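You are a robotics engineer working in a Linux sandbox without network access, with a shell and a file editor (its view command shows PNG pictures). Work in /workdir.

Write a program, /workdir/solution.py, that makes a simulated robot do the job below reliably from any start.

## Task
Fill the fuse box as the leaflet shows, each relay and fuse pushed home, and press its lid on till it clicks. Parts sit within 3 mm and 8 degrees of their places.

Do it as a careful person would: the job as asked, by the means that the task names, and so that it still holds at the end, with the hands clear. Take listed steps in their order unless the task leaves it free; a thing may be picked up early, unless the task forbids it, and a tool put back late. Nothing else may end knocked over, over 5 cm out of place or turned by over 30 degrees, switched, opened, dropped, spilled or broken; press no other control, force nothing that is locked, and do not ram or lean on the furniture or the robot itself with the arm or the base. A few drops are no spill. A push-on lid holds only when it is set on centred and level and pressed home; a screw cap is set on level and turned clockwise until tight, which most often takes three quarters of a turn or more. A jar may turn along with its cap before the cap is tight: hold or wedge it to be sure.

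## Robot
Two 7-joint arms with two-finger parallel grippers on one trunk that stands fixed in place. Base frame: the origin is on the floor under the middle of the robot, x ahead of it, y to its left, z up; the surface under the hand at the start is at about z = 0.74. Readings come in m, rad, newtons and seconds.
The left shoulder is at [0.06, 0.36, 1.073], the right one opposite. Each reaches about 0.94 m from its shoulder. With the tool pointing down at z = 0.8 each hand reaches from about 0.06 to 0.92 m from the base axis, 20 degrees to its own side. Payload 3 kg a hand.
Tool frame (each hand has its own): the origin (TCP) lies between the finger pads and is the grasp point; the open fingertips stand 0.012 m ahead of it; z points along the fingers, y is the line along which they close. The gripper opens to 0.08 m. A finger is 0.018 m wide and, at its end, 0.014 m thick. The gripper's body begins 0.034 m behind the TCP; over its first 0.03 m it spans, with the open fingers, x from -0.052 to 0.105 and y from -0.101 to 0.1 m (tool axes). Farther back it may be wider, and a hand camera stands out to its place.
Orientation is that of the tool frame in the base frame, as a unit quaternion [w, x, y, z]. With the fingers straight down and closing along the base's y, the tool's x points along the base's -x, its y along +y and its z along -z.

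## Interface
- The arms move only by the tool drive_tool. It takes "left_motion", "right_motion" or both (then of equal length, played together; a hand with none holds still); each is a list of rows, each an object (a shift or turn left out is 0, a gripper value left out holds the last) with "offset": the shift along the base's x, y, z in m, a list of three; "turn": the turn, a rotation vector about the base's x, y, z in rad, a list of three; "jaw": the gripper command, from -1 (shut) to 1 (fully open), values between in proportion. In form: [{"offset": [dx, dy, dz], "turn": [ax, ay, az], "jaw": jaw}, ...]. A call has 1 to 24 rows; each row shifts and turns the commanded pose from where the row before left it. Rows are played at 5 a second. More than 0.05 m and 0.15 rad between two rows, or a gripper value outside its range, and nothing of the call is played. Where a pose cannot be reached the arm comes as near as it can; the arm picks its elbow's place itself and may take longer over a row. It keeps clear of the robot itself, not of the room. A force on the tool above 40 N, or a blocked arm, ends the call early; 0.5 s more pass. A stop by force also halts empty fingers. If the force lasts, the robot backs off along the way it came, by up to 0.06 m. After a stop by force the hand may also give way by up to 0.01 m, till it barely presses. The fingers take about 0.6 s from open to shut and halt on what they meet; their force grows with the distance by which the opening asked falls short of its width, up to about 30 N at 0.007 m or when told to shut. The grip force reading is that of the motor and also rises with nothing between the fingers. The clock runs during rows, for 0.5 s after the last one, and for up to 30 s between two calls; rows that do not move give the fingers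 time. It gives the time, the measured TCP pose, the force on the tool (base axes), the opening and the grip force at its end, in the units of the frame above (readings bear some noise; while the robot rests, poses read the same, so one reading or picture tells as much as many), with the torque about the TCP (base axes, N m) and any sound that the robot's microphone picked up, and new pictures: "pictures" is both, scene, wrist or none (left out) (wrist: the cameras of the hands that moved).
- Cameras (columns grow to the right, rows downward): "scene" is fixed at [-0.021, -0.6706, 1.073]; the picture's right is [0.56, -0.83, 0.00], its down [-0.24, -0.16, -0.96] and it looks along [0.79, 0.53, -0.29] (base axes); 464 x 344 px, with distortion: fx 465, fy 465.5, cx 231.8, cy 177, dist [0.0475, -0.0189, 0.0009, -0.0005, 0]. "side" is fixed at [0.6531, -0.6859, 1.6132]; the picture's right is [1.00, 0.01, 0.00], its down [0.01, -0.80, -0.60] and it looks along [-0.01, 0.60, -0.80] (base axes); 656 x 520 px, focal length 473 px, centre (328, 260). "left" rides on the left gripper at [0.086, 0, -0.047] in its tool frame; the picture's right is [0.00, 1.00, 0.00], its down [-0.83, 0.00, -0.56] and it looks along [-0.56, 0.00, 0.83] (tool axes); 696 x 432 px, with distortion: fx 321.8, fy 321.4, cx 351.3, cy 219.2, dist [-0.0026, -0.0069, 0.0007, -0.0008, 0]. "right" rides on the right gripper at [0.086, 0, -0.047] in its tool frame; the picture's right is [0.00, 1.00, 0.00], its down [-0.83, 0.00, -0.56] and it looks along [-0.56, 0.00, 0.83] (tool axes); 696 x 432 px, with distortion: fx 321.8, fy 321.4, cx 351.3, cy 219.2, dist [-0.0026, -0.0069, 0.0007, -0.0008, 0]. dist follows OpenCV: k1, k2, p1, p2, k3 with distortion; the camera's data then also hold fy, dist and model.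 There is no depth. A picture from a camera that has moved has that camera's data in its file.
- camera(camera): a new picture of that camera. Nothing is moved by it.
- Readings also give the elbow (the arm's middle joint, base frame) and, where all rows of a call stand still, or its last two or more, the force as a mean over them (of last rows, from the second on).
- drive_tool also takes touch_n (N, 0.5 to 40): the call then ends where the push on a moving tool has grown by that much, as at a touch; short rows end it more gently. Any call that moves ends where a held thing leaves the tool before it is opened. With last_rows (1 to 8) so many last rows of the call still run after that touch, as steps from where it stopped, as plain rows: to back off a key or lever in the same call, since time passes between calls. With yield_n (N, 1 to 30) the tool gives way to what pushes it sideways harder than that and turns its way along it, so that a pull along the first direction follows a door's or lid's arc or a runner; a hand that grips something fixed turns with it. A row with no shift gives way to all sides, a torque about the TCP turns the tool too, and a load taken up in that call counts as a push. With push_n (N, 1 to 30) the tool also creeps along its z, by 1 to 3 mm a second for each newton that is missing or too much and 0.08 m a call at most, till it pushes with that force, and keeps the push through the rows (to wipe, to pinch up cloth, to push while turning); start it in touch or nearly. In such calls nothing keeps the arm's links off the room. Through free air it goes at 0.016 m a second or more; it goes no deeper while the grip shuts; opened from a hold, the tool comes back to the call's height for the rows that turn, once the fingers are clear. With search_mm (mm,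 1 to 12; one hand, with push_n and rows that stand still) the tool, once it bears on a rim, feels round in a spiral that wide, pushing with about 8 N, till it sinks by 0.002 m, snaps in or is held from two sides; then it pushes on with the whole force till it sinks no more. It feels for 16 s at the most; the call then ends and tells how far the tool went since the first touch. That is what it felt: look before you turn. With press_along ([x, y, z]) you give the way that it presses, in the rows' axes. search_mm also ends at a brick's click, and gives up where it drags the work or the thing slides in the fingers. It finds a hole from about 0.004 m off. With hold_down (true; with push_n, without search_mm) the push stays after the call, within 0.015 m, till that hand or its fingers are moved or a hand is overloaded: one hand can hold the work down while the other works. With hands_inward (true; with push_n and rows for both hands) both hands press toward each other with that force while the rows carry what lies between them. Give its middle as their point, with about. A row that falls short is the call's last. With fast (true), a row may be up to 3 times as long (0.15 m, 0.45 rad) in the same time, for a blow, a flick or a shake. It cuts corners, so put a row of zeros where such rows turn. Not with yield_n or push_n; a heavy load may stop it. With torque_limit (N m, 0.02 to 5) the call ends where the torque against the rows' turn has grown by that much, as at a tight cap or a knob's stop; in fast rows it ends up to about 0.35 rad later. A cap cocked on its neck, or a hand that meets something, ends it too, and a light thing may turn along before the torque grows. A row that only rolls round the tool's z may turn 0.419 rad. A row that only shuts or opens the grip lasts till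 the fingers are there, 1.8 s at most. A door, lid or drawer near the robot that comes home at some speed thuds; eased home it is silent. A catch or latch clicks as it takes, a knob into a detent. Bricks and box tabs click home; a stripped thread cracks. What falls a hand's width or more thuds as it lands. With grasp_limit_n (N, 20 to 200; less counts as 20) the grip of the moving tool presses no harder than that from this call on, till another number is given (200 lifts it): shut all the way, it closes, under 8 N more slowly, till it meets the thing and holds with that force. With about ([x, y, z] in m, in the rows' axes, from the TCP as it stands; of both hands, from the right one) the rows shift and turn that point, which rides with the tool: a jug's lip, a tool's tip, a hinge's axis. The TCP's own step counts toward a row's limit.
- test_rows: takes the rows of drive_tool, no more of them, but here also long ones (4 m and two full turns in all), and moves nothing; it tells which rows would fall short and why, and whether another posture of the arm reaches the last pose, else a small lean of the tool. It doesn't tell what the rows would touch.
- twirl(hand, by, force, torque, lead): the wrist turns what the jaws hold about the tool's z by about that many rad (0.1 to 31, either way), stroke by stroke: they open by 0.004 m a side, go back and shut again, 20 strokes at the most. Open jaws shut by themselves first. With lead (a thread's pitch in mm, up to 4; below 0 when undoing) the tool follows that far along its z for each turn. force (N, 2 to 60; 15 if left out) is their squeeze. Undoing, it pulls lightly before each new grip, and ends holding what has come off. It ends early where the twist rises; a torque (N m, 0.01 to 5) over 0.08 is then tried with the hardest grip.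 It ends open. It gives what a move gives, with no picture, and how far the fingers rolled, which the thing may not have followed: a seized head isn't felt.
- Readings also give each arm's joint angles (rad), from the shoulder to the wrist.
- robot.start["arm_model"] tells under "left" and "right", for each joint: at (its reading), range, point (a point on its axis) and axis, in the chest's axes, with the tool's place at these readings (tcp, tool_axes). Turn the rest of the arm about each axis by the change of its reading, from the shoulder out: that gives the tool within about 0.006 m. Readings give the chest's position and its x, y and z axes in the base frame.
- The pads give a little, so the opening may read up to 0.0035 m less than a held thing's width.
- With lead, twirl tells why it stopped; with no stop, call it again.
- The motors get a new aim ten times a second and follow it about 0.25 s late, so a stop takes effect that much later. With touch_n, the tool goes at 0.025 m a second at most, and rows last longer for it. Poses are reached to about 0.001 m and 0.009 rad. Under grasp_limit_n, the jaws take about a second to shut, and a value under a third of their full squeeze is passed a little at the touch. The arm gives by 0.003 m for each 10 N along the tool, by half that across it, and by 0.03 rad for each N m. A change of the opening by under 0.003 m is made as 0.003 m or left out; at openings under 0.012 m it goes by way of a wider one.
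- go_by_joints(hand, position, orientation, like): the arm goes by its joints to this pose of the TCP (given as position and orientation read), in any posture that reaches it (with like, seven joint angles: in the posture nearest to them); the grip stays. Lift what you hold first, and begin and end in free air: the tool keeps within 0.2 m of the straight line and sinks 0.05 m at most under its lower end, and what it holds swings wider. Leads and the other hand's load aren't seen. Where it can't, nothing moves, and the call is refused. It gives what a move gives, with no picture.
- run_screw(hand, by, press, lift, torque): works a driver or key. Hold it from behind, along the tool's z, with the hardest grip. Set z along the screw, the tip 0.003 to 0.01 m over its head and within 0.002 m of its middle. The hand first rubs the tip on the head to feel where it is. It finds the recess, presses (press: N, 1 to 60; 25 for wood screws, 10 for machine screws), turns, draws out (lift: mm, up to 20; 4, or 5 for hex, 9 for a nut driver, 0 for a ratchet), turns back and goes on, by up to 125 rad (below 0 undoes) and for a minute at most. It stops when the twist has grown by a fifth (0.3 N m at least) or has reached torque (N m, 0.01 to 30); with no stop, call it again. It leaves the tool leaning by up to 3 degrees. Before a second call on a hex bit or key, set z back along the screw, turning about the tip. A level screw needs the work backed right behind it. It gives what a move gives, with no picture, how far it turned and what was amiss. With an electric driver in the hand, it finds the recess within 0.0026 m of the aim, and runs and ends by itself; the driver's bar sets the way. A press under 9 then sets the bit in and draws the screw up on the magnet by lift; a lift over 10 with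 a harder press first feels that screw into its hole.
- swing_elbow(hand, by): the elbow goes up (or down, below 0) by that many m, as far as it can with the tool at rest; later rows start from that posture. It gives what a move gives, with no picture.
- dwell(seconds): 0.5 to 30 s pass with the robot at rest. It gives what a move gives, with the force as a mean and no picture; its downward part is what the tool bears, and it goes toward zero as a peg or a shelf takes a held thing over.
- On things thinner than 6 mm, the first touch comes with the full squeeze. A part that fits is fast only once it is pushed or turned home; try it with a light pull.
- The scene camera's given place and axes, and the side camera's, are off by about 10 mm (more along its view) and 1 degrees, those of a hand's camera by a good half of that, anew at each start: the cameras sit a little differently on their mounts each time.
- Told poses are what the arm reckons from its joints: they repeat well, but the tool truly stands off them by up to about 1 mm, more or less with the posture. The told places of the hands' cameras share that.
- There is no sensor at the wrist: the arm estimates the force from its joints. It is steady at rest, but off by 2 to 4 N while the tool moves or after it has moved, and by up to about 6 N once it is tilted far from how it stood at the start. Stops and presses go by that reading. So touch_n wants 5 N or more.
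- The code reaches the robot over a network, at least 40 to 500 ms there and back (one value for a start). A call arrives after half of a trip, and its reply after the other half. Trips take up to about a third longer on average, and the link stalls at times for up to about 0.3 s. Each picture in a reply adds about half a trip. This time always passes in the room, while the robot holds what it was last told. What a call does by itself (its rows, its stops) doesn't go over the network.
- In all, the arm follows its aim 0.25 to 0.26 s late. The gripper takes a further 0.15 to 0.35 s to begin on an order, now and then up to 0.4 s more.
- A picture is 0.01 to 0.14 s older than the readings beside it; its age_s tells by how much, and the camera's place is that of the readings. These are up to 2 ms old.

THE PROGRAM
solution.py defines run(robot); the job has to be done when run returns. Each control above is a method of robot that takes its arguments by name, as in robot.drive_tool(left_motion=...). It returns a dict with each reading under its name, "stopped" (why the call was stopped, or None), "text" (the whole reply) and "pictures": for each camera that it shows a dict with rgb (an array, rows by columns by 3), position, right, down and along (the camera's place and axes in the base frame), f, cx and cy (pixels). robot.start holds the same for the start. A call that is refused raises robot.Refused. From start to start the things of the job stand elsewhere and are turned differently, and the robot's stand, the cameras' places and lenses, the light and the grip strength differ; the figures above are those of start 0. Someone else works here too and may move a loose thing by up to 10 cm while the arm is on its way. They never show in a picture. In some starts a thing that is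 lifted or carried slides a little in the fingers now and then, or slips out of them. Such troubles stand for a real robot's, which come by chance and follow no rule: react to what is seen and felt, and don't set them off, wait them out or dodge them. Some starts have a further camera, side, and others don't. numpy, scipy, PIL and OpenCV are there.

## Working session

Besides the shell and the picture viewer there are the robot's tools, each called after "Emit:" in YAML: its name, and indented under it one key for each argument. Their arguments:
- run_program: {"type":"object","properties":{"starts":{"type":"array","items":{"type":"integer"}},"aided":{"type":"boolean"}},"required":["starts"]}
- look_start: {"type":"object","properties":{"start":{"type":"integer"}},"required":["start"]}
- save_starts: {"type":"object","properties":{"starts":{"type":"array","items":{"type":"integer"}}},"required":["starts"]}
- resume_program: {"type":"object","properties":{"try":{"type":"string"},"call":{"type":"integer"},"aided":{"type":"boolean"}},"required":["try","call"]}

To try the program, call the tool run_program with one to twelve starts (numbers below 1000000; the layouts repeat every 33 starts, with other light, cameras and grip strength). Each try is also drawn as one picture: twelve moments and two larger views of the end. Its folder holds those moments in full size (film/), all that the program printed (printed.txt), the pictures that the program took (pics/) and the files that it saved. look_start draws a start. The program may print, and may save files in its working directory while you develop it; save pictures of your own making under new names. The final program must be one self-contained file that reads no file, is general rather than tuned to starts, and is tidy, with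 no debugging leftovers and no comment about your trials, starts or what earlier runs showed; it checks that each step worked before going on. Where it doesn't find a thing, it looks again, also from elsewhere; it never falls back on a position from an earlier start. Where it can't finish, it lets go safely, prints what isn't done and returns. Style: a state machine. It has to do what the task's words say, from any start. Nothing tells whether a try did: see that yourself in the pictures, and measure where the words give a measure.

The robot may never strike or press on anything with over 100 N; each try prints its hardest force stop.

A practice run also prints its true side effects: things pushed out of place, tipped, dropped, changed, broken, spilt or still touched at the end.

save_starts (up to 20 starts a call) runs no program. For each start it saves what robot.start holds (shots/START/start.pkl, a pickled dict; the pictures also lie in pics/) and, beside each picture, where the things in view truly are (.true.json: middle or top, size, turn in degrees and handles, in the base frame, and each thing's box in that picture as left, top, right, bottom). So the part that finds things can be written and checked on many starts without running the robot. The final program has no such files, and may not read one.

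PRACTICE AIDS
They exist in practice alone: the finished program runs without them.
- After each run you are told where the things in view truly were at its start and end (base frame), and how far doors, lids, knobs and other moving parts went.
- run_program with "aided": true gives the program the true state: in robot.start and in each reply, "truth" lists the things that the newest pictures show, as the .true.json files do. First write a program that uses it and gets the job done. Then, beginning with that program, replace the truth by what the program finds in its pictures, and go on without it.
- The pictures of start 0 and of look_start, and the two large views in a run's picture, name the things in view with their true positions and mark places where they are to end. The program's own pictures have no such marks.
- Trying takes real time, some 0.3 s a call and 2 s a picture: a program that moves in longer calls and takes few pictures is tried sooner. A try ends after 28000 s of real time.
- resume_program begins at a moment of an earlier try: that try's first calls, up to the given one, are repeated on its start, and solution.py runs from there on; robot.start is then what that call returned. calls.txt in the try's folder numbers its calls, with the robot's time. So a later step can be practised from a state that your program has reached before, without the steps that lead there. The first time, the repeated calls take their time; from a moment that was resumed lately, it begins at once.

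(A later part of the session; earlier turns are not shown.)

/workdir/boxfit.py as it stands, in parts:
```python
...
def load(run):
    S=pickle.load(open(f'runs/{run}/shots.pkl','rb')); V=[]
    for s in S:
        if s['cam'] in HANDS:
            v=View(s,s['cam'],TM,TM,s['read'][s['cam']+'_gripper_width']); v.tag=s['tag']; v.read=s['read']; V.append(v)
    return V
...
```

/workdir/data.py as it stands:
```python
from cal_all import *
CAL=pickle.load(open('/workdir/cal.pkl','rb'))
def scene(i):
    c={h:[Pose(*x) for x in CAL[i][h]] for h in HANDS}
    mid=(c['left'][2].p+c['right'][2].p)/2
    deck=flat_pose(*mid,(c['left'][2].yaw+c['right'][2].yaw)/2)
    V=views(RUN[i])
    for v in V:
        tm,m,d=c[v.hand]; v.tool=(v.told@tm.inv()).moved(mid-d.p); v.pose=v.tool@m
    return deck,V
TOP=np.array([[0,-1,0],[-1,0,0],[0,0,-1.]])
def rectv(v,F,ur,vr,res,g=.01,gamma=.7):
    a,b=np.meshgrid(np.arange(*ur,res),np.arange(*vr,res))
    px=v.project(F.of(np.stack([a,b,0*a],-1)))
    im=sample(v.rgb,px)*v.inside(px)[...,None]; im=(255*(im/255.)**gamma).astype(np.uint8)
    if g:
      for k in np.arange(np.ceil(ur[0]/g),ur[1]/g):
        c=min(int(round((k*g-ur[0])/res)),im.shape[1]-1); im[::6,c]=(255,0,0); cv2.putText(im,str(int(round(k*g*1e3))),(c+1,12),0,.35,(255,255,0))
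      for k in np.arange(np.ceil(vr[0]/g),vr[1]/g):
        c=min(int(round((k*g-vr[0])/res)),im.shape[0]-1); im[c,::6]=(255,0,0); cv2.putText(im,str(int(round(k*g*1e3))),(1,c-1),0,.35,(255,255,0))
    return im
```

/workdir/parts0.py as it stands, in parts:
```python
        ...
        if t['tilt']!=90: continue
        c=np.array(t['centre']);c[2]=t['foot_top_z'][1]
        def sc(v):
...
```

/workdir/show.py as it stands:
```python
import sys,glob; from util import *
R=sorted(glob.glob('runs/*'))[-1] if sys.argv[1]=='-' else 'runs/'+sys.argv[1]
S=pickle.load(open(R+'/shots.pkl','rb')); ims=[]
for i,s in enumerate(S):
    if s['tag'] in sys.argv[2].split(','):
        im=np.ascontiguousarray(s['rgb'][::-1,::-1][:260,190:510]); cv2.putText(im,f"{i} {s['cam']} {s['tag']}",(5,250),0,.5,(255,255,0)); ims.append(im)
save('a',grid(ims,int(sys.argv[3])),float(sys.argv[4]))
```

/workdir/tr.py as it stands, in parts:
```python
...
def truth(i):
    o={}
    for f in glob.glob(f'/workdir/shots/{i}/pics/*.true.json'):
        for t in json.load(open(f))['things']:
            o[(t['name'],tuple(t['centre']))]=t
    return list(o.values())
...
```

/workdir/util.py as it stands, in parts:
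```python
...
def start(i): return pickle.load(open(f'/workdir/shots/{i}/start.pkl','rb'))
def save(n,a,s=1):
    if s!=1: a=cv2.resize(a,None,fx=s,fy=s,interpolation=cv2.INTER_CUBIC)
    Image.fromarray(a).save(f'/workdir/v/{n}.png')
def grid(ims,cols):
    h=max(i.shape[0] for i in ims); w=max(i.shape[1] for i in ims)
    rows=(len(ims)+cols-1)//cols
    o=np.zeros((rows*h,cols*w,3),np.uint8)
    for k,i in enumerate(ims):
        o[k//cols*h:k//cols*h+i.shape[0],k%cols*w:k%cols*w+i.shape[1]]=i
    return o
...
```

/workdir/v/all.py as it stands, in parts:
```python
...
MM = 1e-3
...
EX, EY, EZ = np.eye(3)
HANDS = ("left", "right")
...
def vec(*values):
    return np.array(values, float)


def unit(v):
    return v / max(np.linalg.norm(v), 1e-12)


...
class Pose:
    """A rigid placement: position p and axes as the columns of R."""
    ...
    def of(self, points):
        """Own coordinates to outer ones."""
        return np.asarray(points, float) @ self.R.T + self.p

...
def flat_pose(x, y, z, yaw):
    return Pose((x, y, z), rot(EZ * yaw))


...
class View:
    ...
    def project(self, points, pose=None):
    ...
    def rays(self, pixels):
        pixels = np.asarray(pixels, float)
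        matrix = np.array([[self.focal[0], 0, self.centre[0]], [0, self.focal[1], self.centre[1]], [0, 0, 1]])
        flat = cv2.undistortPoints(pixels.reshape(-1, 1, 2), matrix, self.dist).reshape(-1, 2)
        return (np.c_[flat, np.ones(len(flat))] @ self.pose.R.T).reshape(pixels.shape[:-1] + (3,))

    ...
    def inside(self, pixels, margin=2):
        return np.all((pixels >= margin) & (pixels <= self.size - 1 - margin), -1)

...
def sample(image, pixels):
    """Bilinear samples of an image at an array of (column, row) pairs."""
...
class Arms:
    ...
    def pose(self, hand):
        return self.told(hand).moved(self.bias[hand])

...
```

View /workdir/v/a.png

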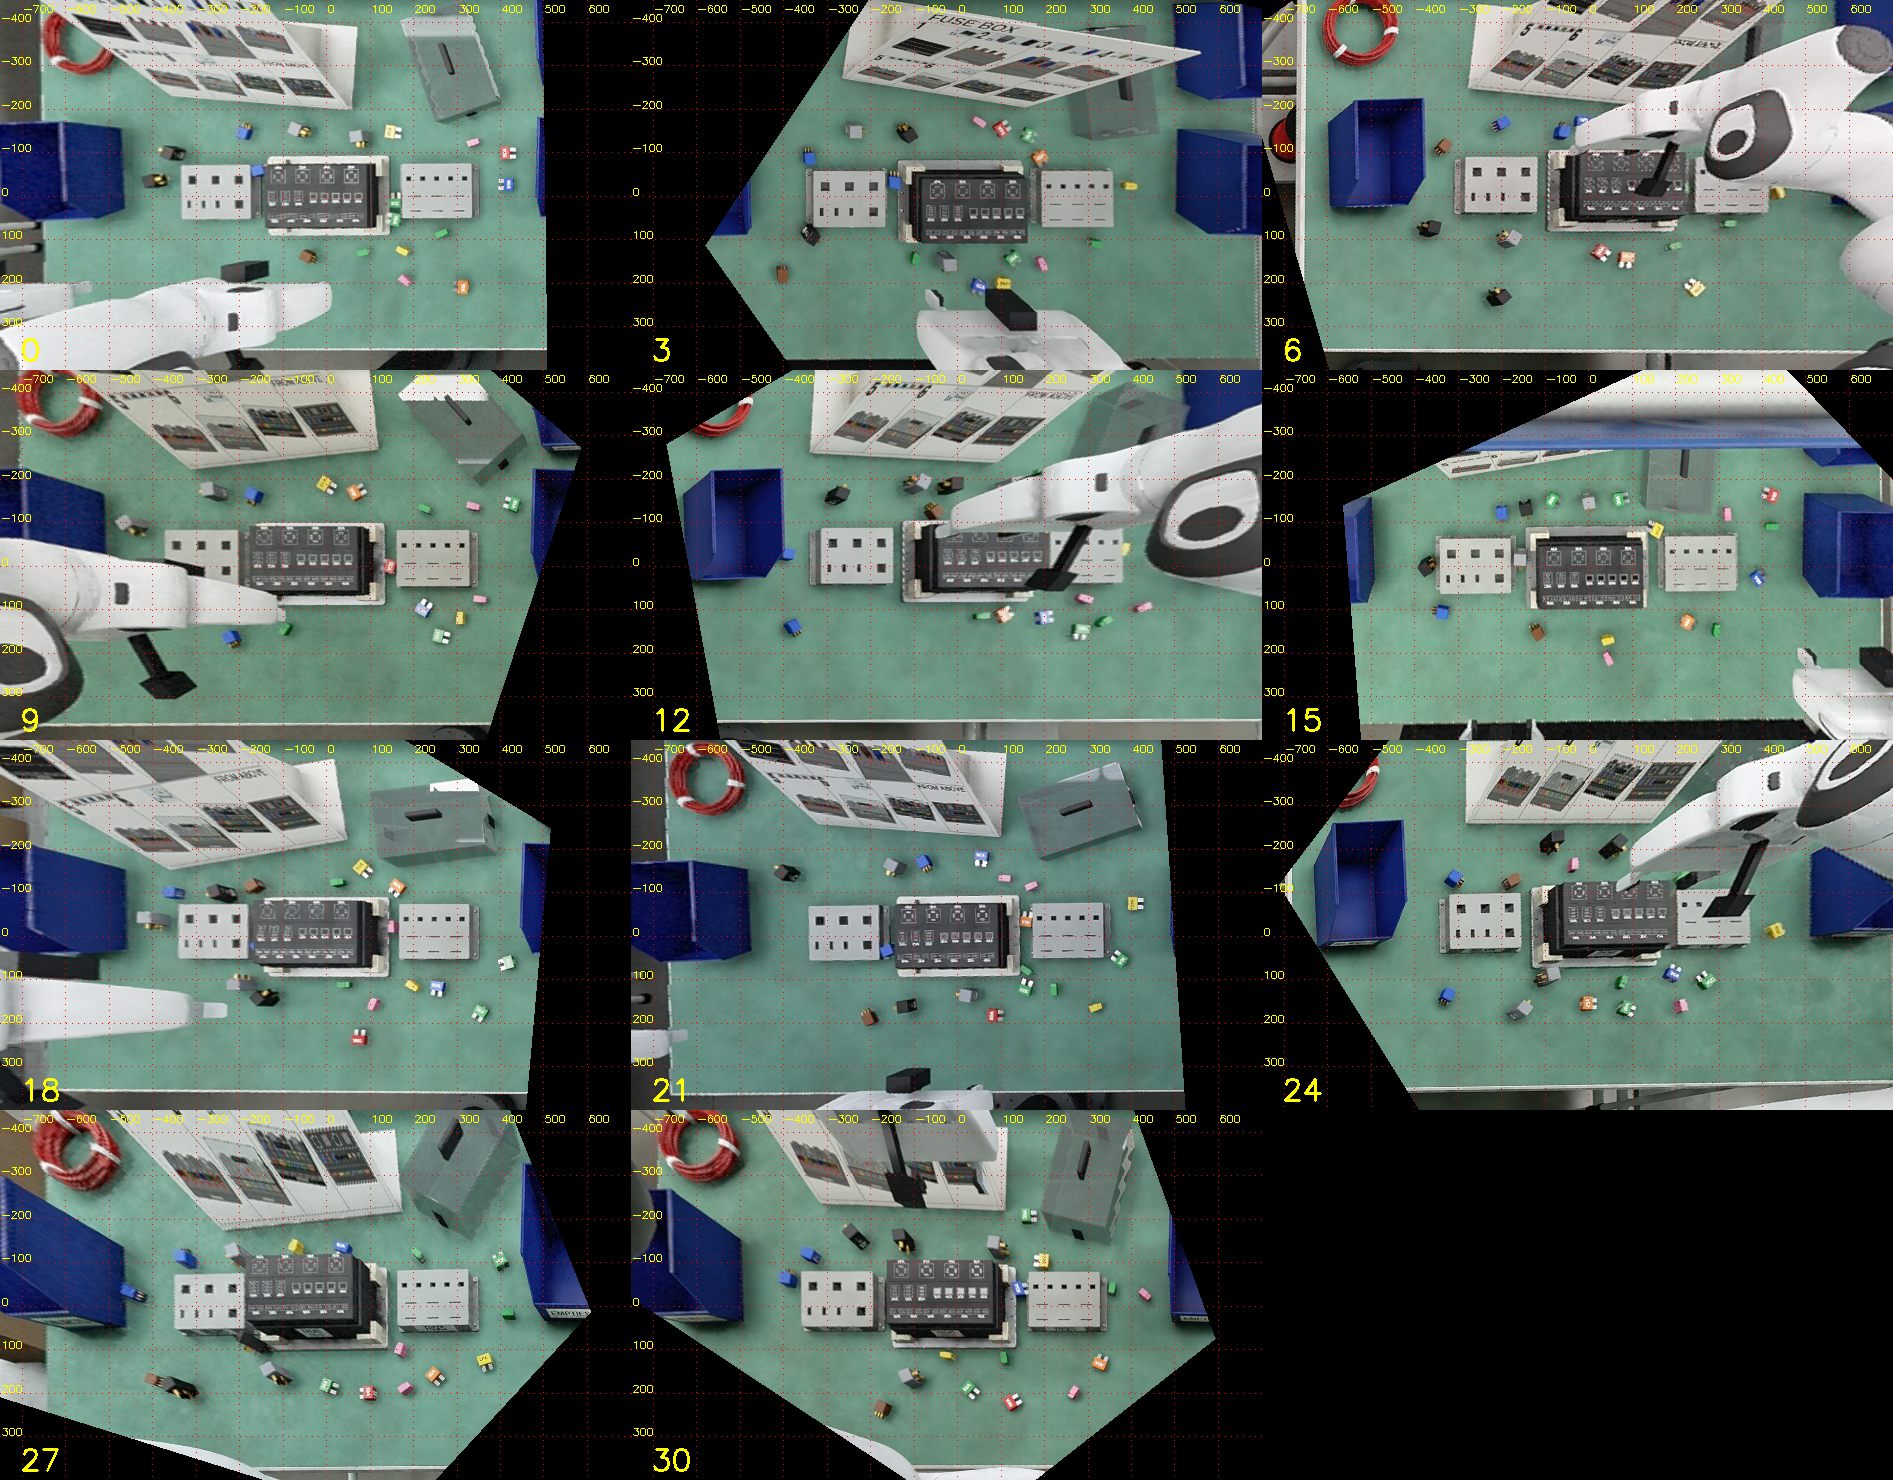

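```bash
cd /workdir && python - <<'E'
from data import *
deck,V=scene(14)
S={(v.hand,k):v for h in HANDS for k,v in enumerate([v for v in V if v.hand==h and v.tag=='survey'])}
def top(z): return Pose((deck.p[0],deck.p[1],z),TOP)
ims=[rectv(S['left',1],top(.759),(-.37,-.1),(-.1,.1),.0004),rectv(S['left',2],top(.759),(-.37,-.1),(-.1,.1),.0004),rectv(S['left',2],top(.743),(-.37,-.1),(-.1,.1),.0004),
rectv(S['right',1],top(.759),(.1,.37),(-.1,.1),.0004),rectv(S['right',2],top(.759),(.1,.37),(-.1,.1),.0004),rectv(S['right',2],top(.743),(.1,.37),(-.1,.1),.0004)]
util.save('a',util.grid(ims,3))
ims=[util.start(i)['pictures']['scene']['rgb'] for i in (1,2,5,7,15,17,20,22)]
util.save('b',util.grid(ims,4))
E
```

```text
(no output)
```

View /workdir/v/a.png

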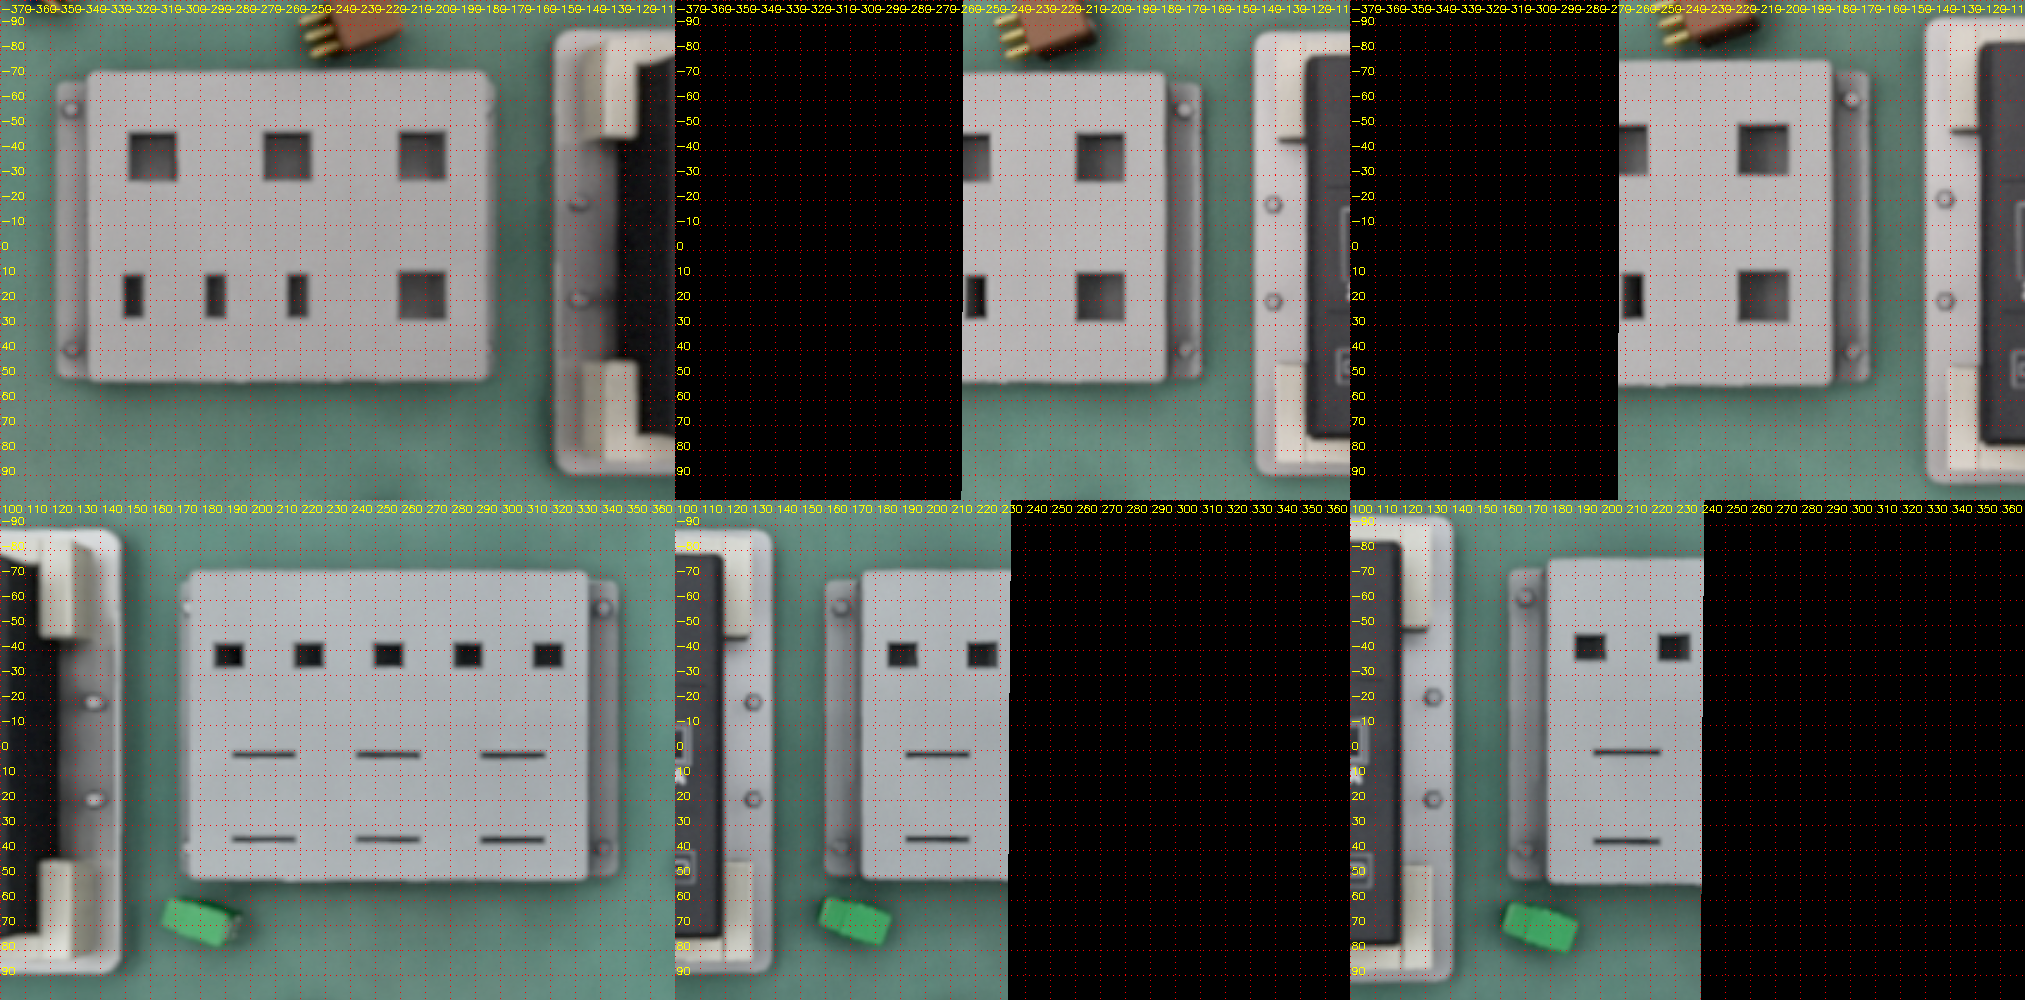

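View /workdir/v/b.png

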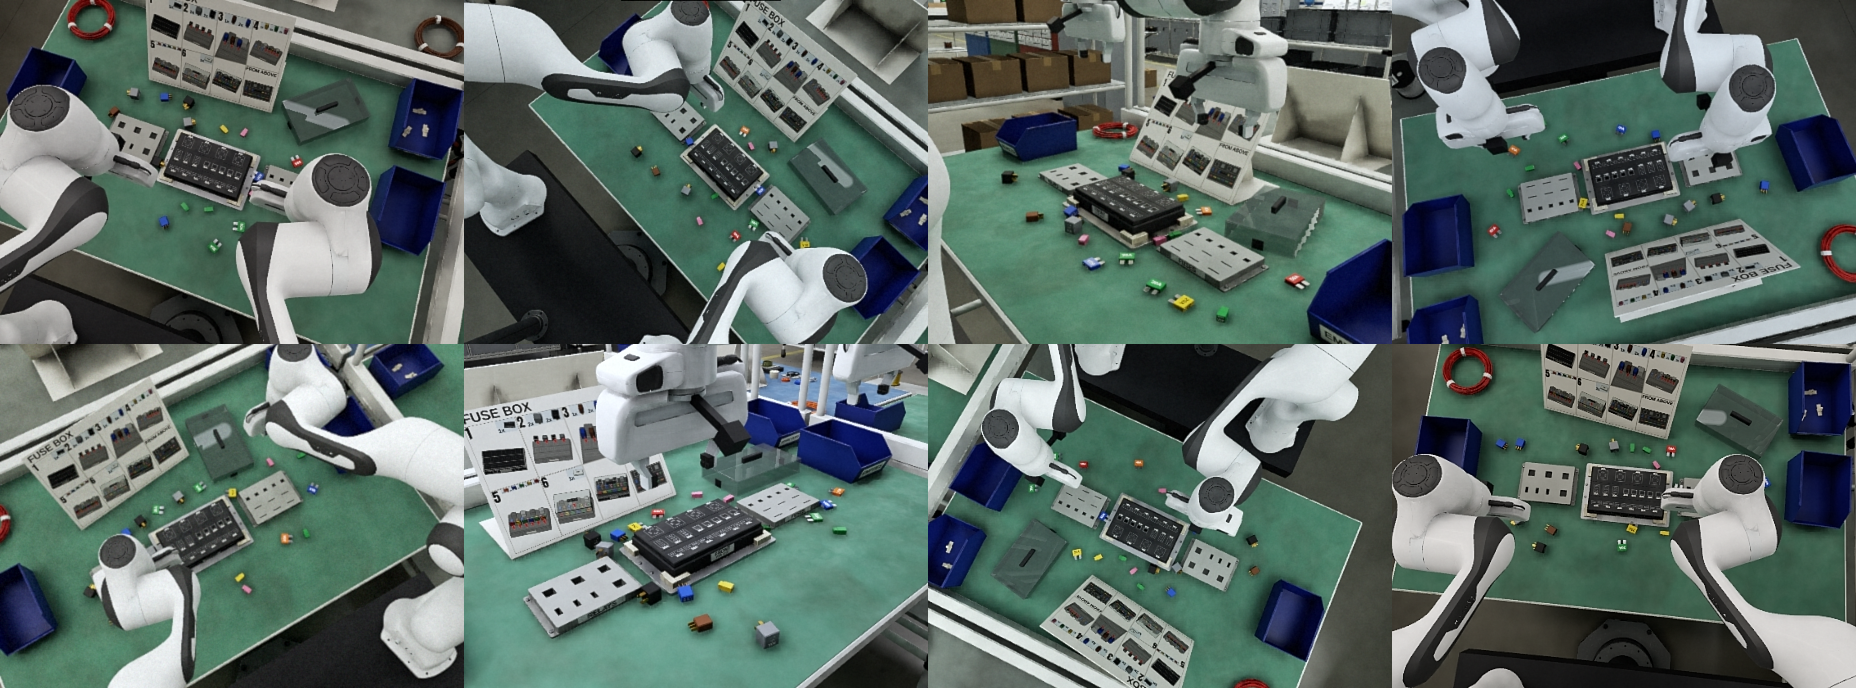

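```bash
cd /workdir && python - <<'E'
from data import *
ims=[]
YZ=np.array([[0,0,1],[1,0,0],[0,1,0.]]); XZ=np.array([[1,0,0],[0,0,-1],[0,1,0.]])
for i in (14,27,22):
    deck,V=scene(i)
    S={(v.hand,k):v for h in HANDS for k,v in enumerate([v for v in V if v.hand==h and v.tag=='survey'])}
    def top(z): return Pose((deck.p[0],deck.p[1],z),TOP)
    ims+=[rectv(S['left',0],top(.74),(-.68,-.38),(-.25,.1),.00075,.02),rectv(S['left',0],top(.85),(-.68,-.38),(-.25,.1),.00075,.02),rectv(S['right',0],top(.74),(.38,.68),(-.25,.1),.00075,.02),rectv(S['right',0],top(.85),(.38,.68),(-.25,.1),.00075,.02),rectv([v for v in V if v.tag=='lid'][1],top(.85),(.38,.68),(-.45,-.1),.00075,.02)]
util.save('a',util.grid(ims,5))
E
```

```text
(no output)
```

View /workdir/v/a.png

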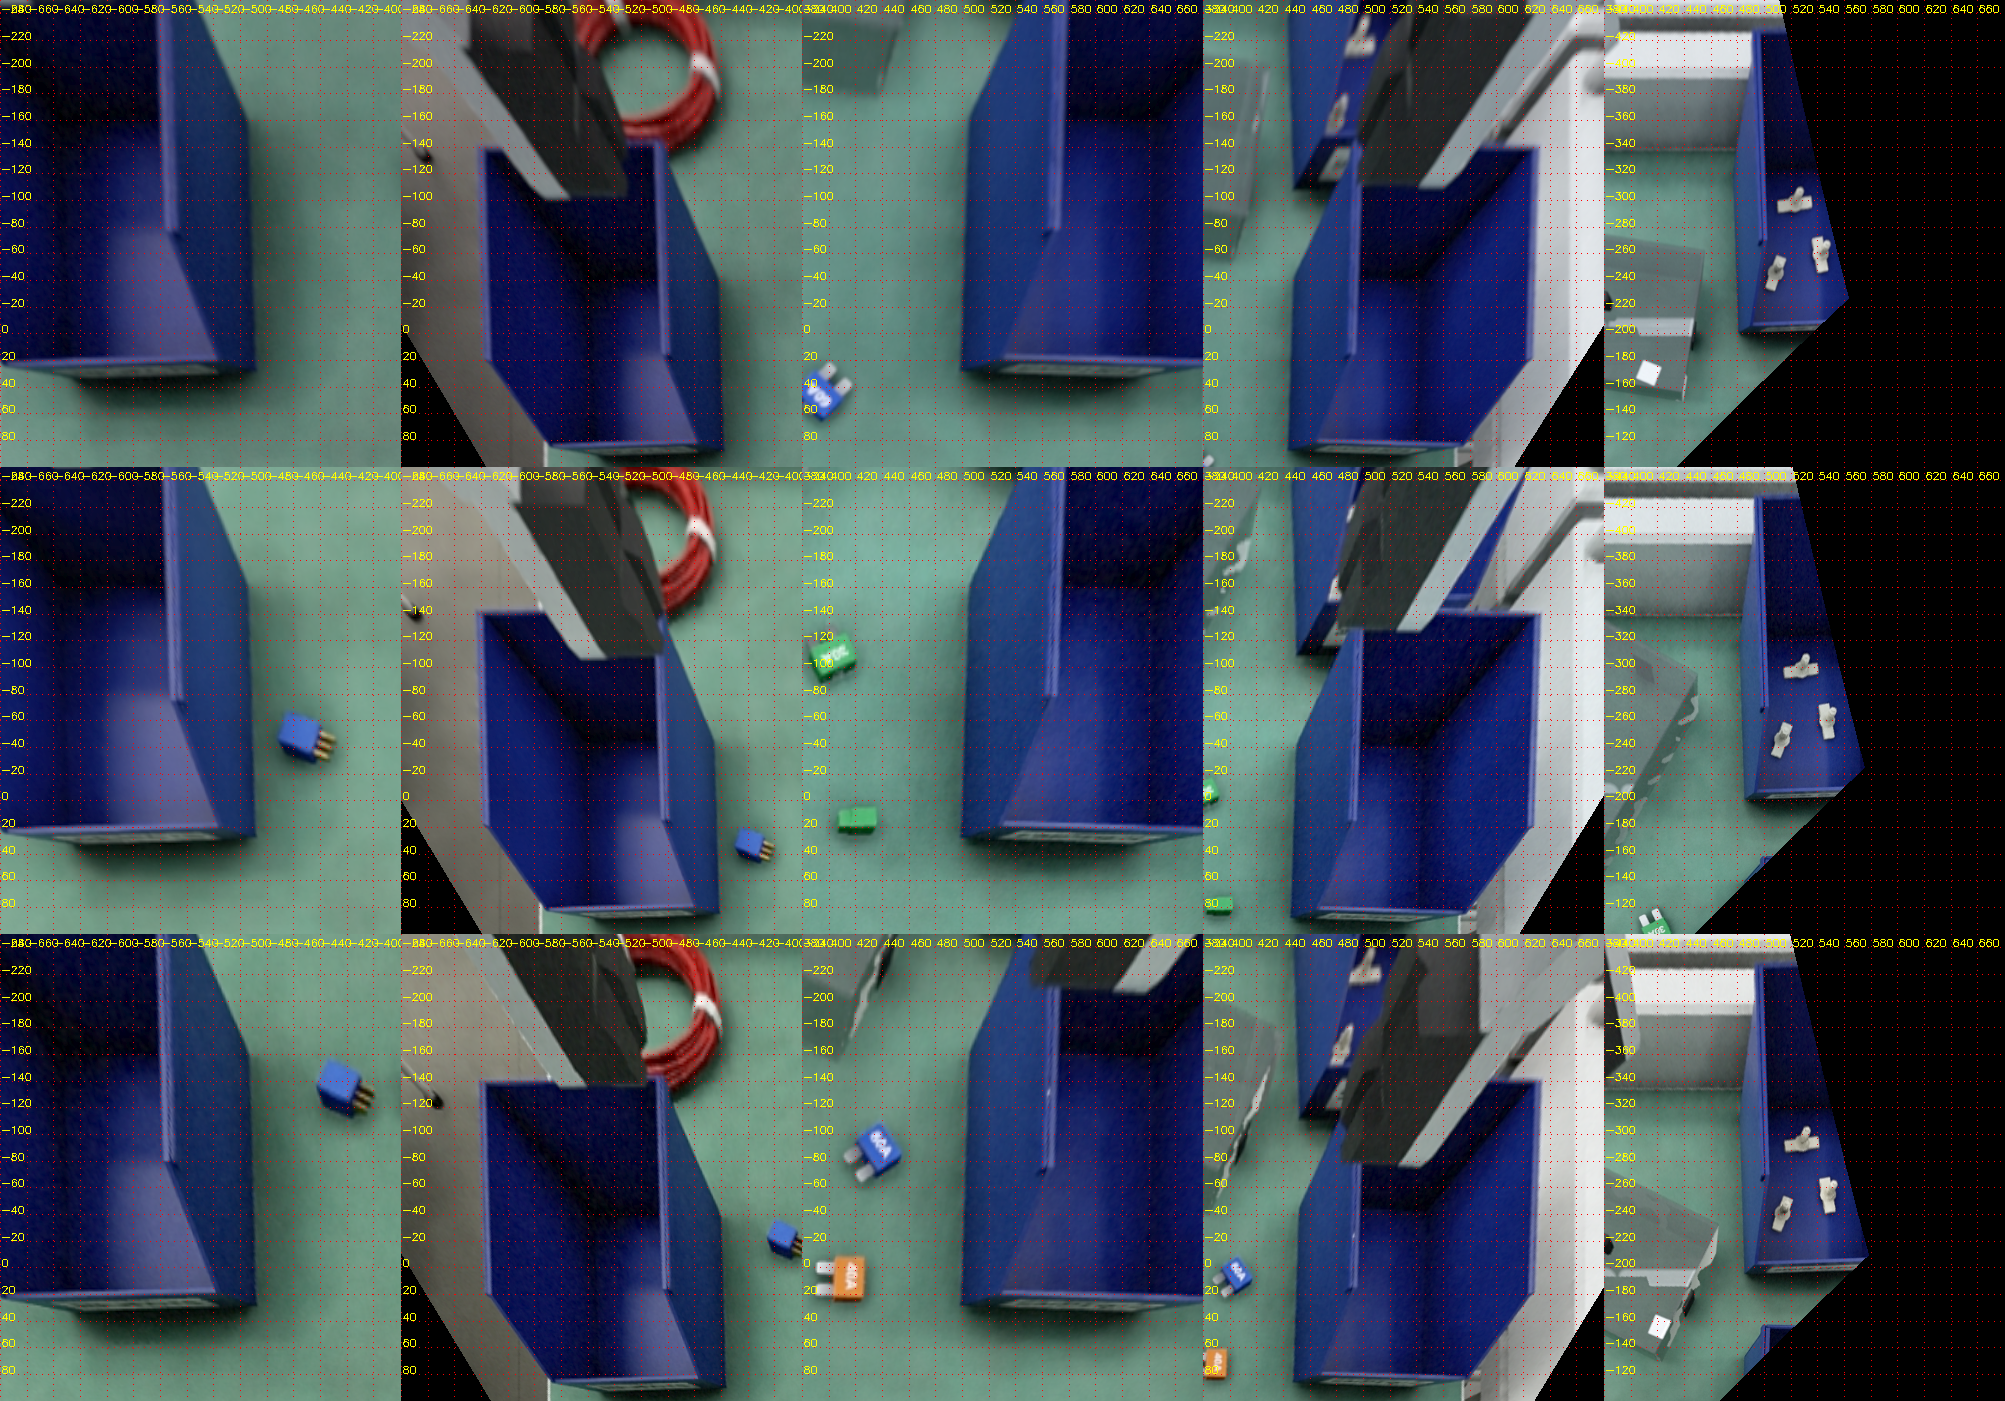

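```bash
cd /workdir && python show.py 006_start0 pre,held,near,both,got,over 8 0.75; python - <<'E'
from PIL import Image
print(Image.open('/workdir/v/a.png').size)
E
```

```text
(1920, 780)
```

View /workdir/v/a.png

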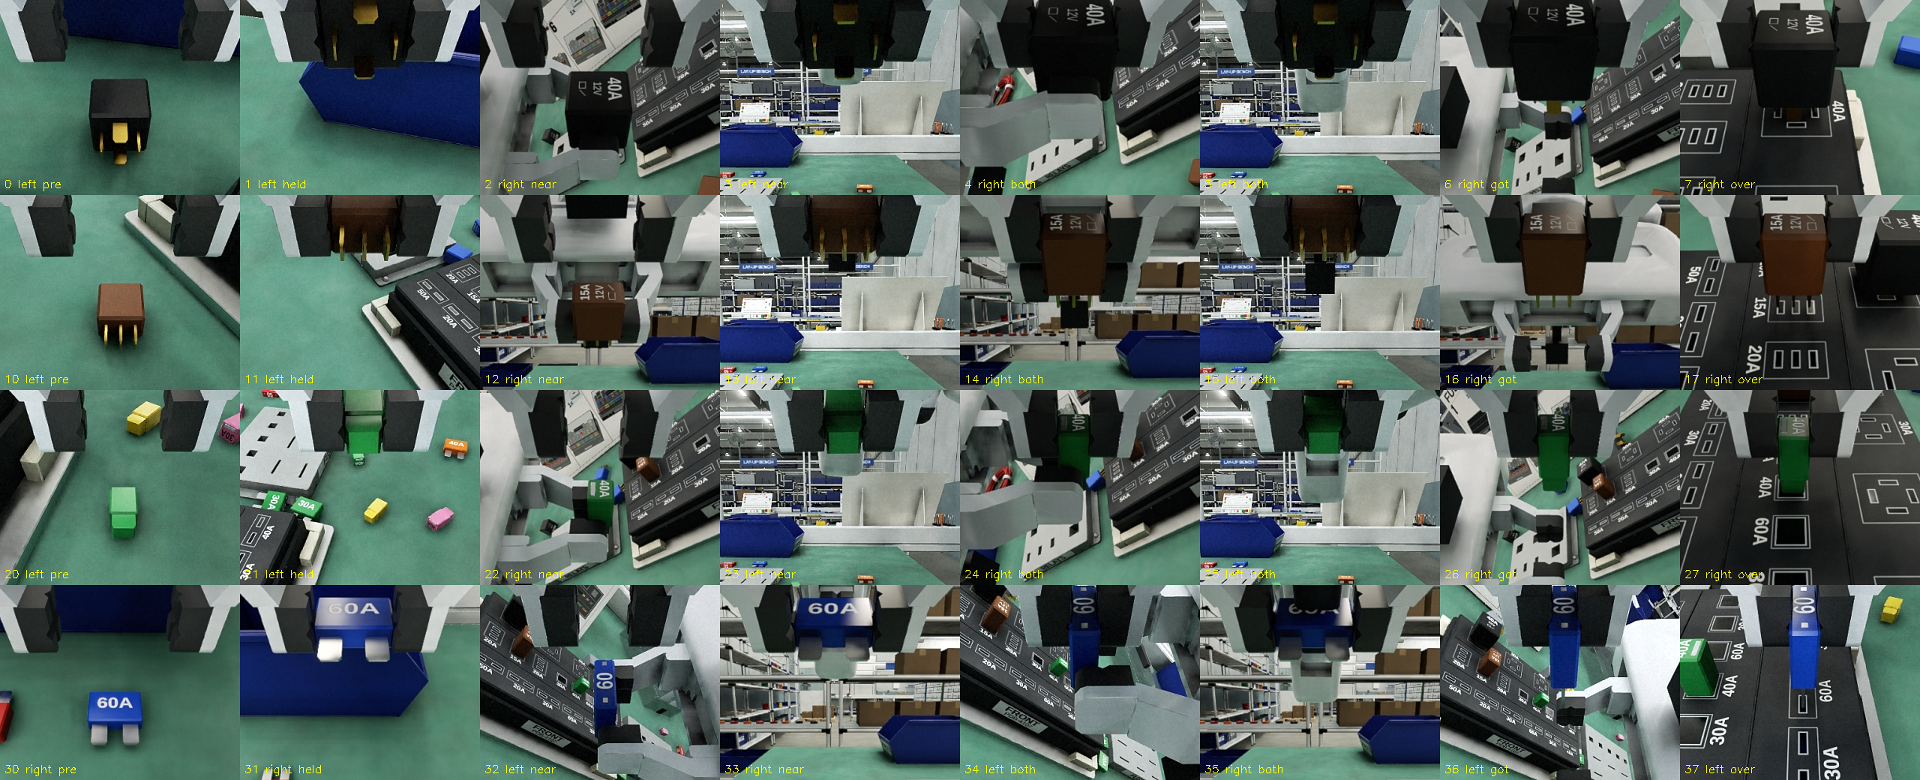

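```bash
cd /workdir && cat > col0.py <<'E'
from data import *
rows=[];ref=[]
for i in range(33):
    deck,V=scene(i); T=truth(i)
    for v in V:
        if v.tag not in('survey','box','lid'): continue
        g=np.array([(x,s*y,-31) for s in(-1,1) for x in (-46,14,20,62) for y in np.arange(185,330,8)])*MM
        px=v.project(deck.of(g)); ok=v.inside(px)&(px[:,1]<330)
        grey=np.median(sample(v.rgb,px)[ok],0) if ok.sum()>15 else np.full(3,np.nan)
        im=v.rgb.reshape(-1,3)[::37].astype(float); k=(im[:,1]>im[:,0]*1.15)&(im[:,1]>im[:,2]*1.03)&(im[:,1]>50)
        tab=np.median(im[k],0); ref.append(np.r_[i,v.hand=='left',grey,tab])
        for t in T:
            if t['tilt']!=90 or t['foot_top_z'][0]>.7415: continue
            c=np.array(t['centre']); c[2]=t['foot_top_z'][1]; d=unit(v.pose.p-c)
            p=v.project(c)
            if d[2]<.7 or not v.inside(p,20) or p[1]>330: continue
            a=np.stack(np.meshgrid(np.linspace(-4,4,7),np.linspace(-4,4,7),0),-1).reshape(-1,3)*MM*(.7 if 'cart' in t['name'] else 1.3)
            rows.append(np.r_[i,v.hand=='left',['sq','na','ca','ma'].index(t['name'][:2]),np.median(sample(v.rgb,v.project(c+a)),0),tab])
np.save('rows.npy',rows);np.save('ref.npy',ref)
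E
python col0.py; python - <<'E'
import numpy as np,cv2,util
np.set_printoptions(suppress=True,linewidth=200,precision=3)
R=np.load('rows.npy');F=np.load('ref.npy')
ok=~np.isnan(F[:,2]); 
print('grey',np.percentile(F[ok,2:5],[1,10,50,90,99],axis=0).T); print('table',np.percentile(F[:,5:],[1,10,50,90,99],axis=0).T)
r=F[ok,2:5]/F[ok,5:]; print('ratio',np.percentile(r/r[:,1:2],[1,10,50,90,99],axis=0).T, np.percentile(r[:,1],[1,10,50,90,99]))
g=F[ok,2:5]; print('greychroma',np.percentile(g/g[:,1:2],[1,10,50,90,99],axis=0).T)
ims=[]
for k in range(4):
  im=np.full((480,480,3),255,np.uint8)
  for r in R[R[:,2]==k]:
    c=r[3:6]/r[6:9]*np.array([80,128,104.]); s=c.sum()+30
    a,b=(c[0]-c[1])/s,(c[0]+c[1]-2*c[2])/s/1.732
    cv2.circle(im,(int(240+a*330),int(240-b*330)),2,tuple(np.clip(c,0,230).tolist()),-1)
  im[240]=0;im[:,240]=0; ims.append(im)
util.save('a',util.grid(ims,4))
E
```

```text
grey [[126.725 142.45  166.    189.    209.11 ]
 [131.89  146.5   167.    188.1   206.555]
 [124.89  139.45  160.5   183.    200.11 ]]
table [[ 56.    63.    74.    91.   104.41]
 [ 88.    99.   115.   136.   153.  ]
 [ 70.    80.    94.   111.1  128.  ]]
ratio [[1.361 1.463 1.529 1.557 1.583]
 [1.    1.    1.    1.    1.   ]
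 [1.124 1.152 1.173 1.191 1.206]] [1.284 1.344 1.441 1.57  1.651]
greychroma [[0.929 0.943 0.99  1.023 1.169]
 [1.    1.    1.    1.    1.   ]
 [0.845 0.93  0.961 0.998 1.047]]
```

View /workdir/v/a.png

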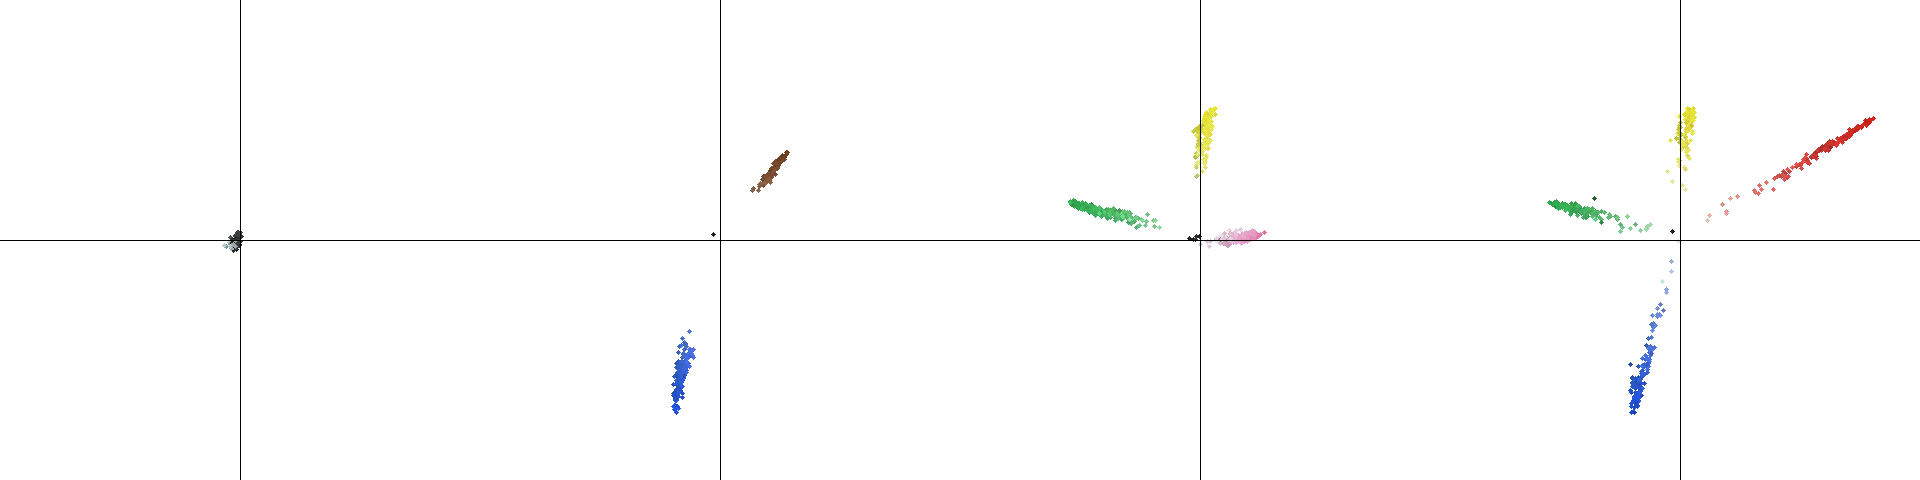

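```bash
cd /workdir && python - <<'E'
from data import *
ims=[]
for i in (0,14,22,5):
    deck,V=scene(i)
    L=[v for v in V if v.tag=='lid']
    for v in L:
        # handle: darkest blob near expected place
        im=up(v.rgb); ims.append((255*(im[20:320,170:520]/255.)**.7).astype(np.uint8))
util.save('a',util.grid(ims,4),1.4)
E
```

```text
(no output)
```

View /workdir/v/a.png

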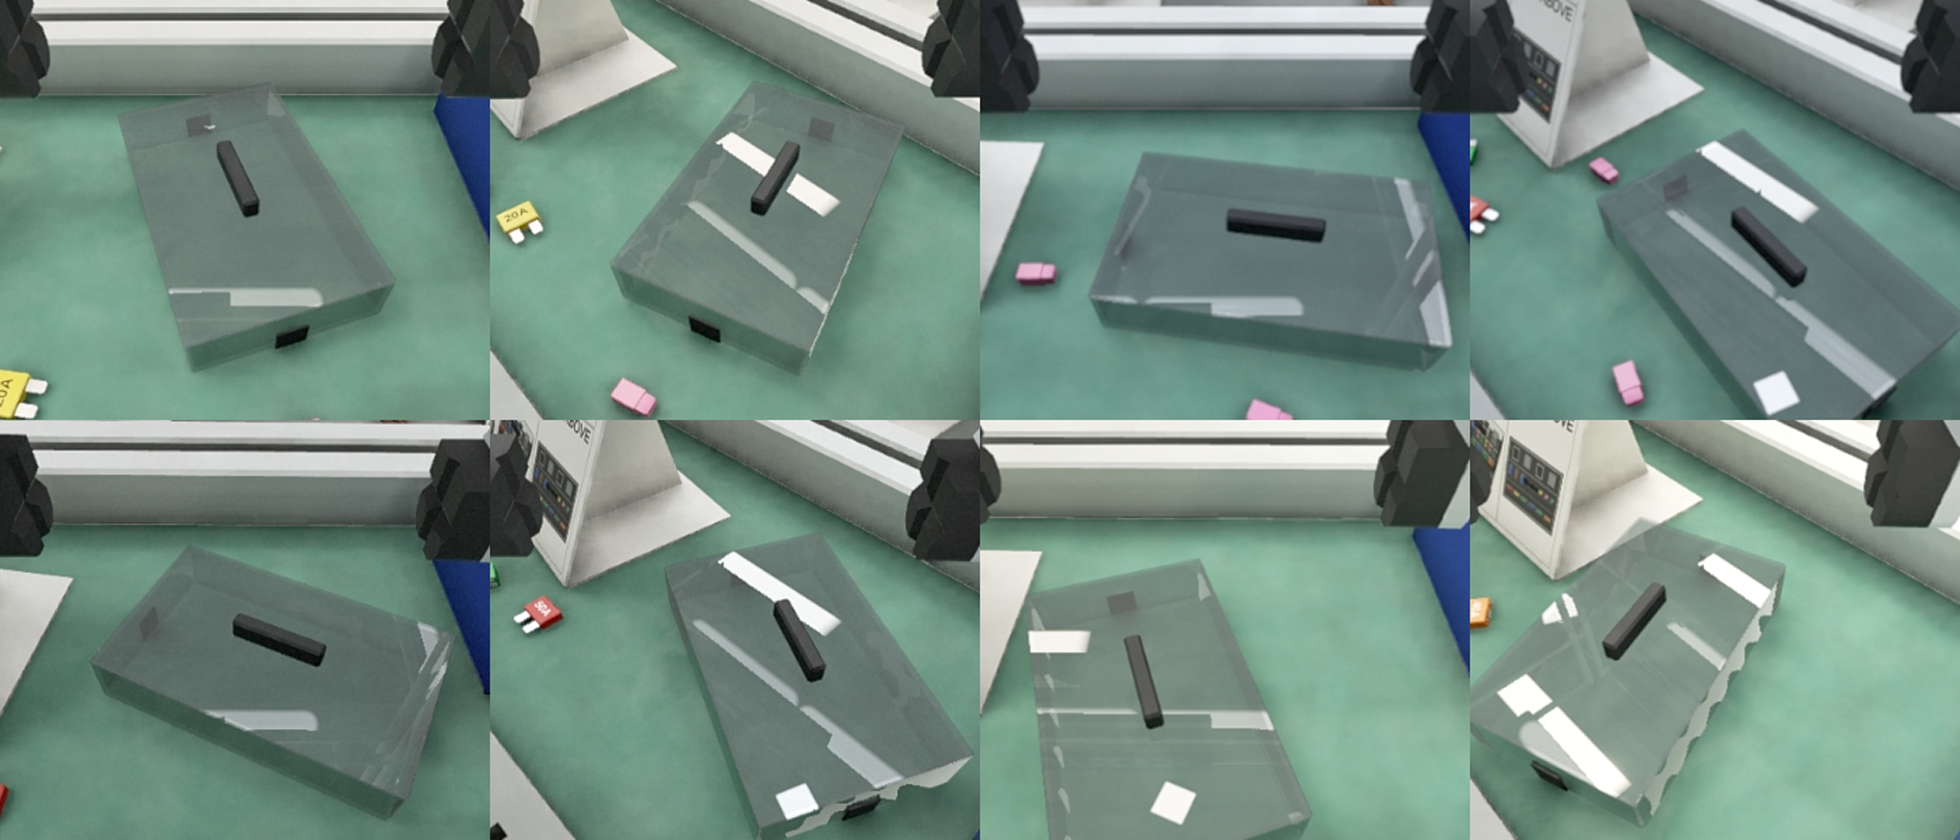

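```bash
cd /workdir && cat >> data.py <<'E'
def tri(pairs):
    A=np.zeros((3,3));b=np.zeros(3)
    for v,p in pairs:
        r=unit(v.rays(vec(*p))); M=np.eye(3)-np.outer(r,r); A+=M; b+=M@v.pose.p
    return np.linalg.solve(A,b)
def unup(p): return (695-p[0],431-p[1])
E
python - <<'E'
from data import *
deck,V=scene(0); L=[v for v in V if v.tag=='lid']
f=lambda p,ox:unup(((p[0]-ox)/1.4+170,p[1]/1.4+20))
P=[tri([(L[0],f(a,0)),(L[1],f(b,490))]) for a,b in [((119,115),(757,82)),((270,86),(903,130)),((394,281),(810,357)),((186,347),(612,264)),((223,142),(793,143)),((252,205),(758,203)),((194,371),(625,296))]]
P=np.array(P); print(P/MM); print([np.linalg.norm(P[a]-P[b])/MM for a,b in((0,1),(1,2),(2,3),(3,0),(4,5))])
c=P[:4].mean(0); d=unit((P[0]+P[1]-P[2]-P[3])*(1,1,0)); yaw=math.atan2(d[1],d[0])-math.pi/2
F=flat_pose(c[0],c[1],.74,yaw)
ims=[rectv(v,F@Pose(EZ*z,TOP),(-.14,.14),(-.09,.09),.0003) for z in (.052,.068) for v in L]
W=[v for v in V if v.tag=='first']
ims+=[up(v.rgb)[:300] for v in W]
util.save('a',util.grid(ims,2))
E
```

```text
[[1028.618 -240.029  777.183]
 [1068.557 -378.415  777.471]
 [ 847.194 -454.875  776.735]
 [ 800.249 -315.913  780.474]
 [ 965.39  -336.29   798.995]
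 [ 901.887 -358.08   796.155]
 [ 800.425 -317.14   738.999]]
[np.float64(144.0337497455271), np.float64(234.1964468134047), np.float64(146.7251285334591), np.float64(240.66935432157885), np.float64(67.19729338517635)]
```

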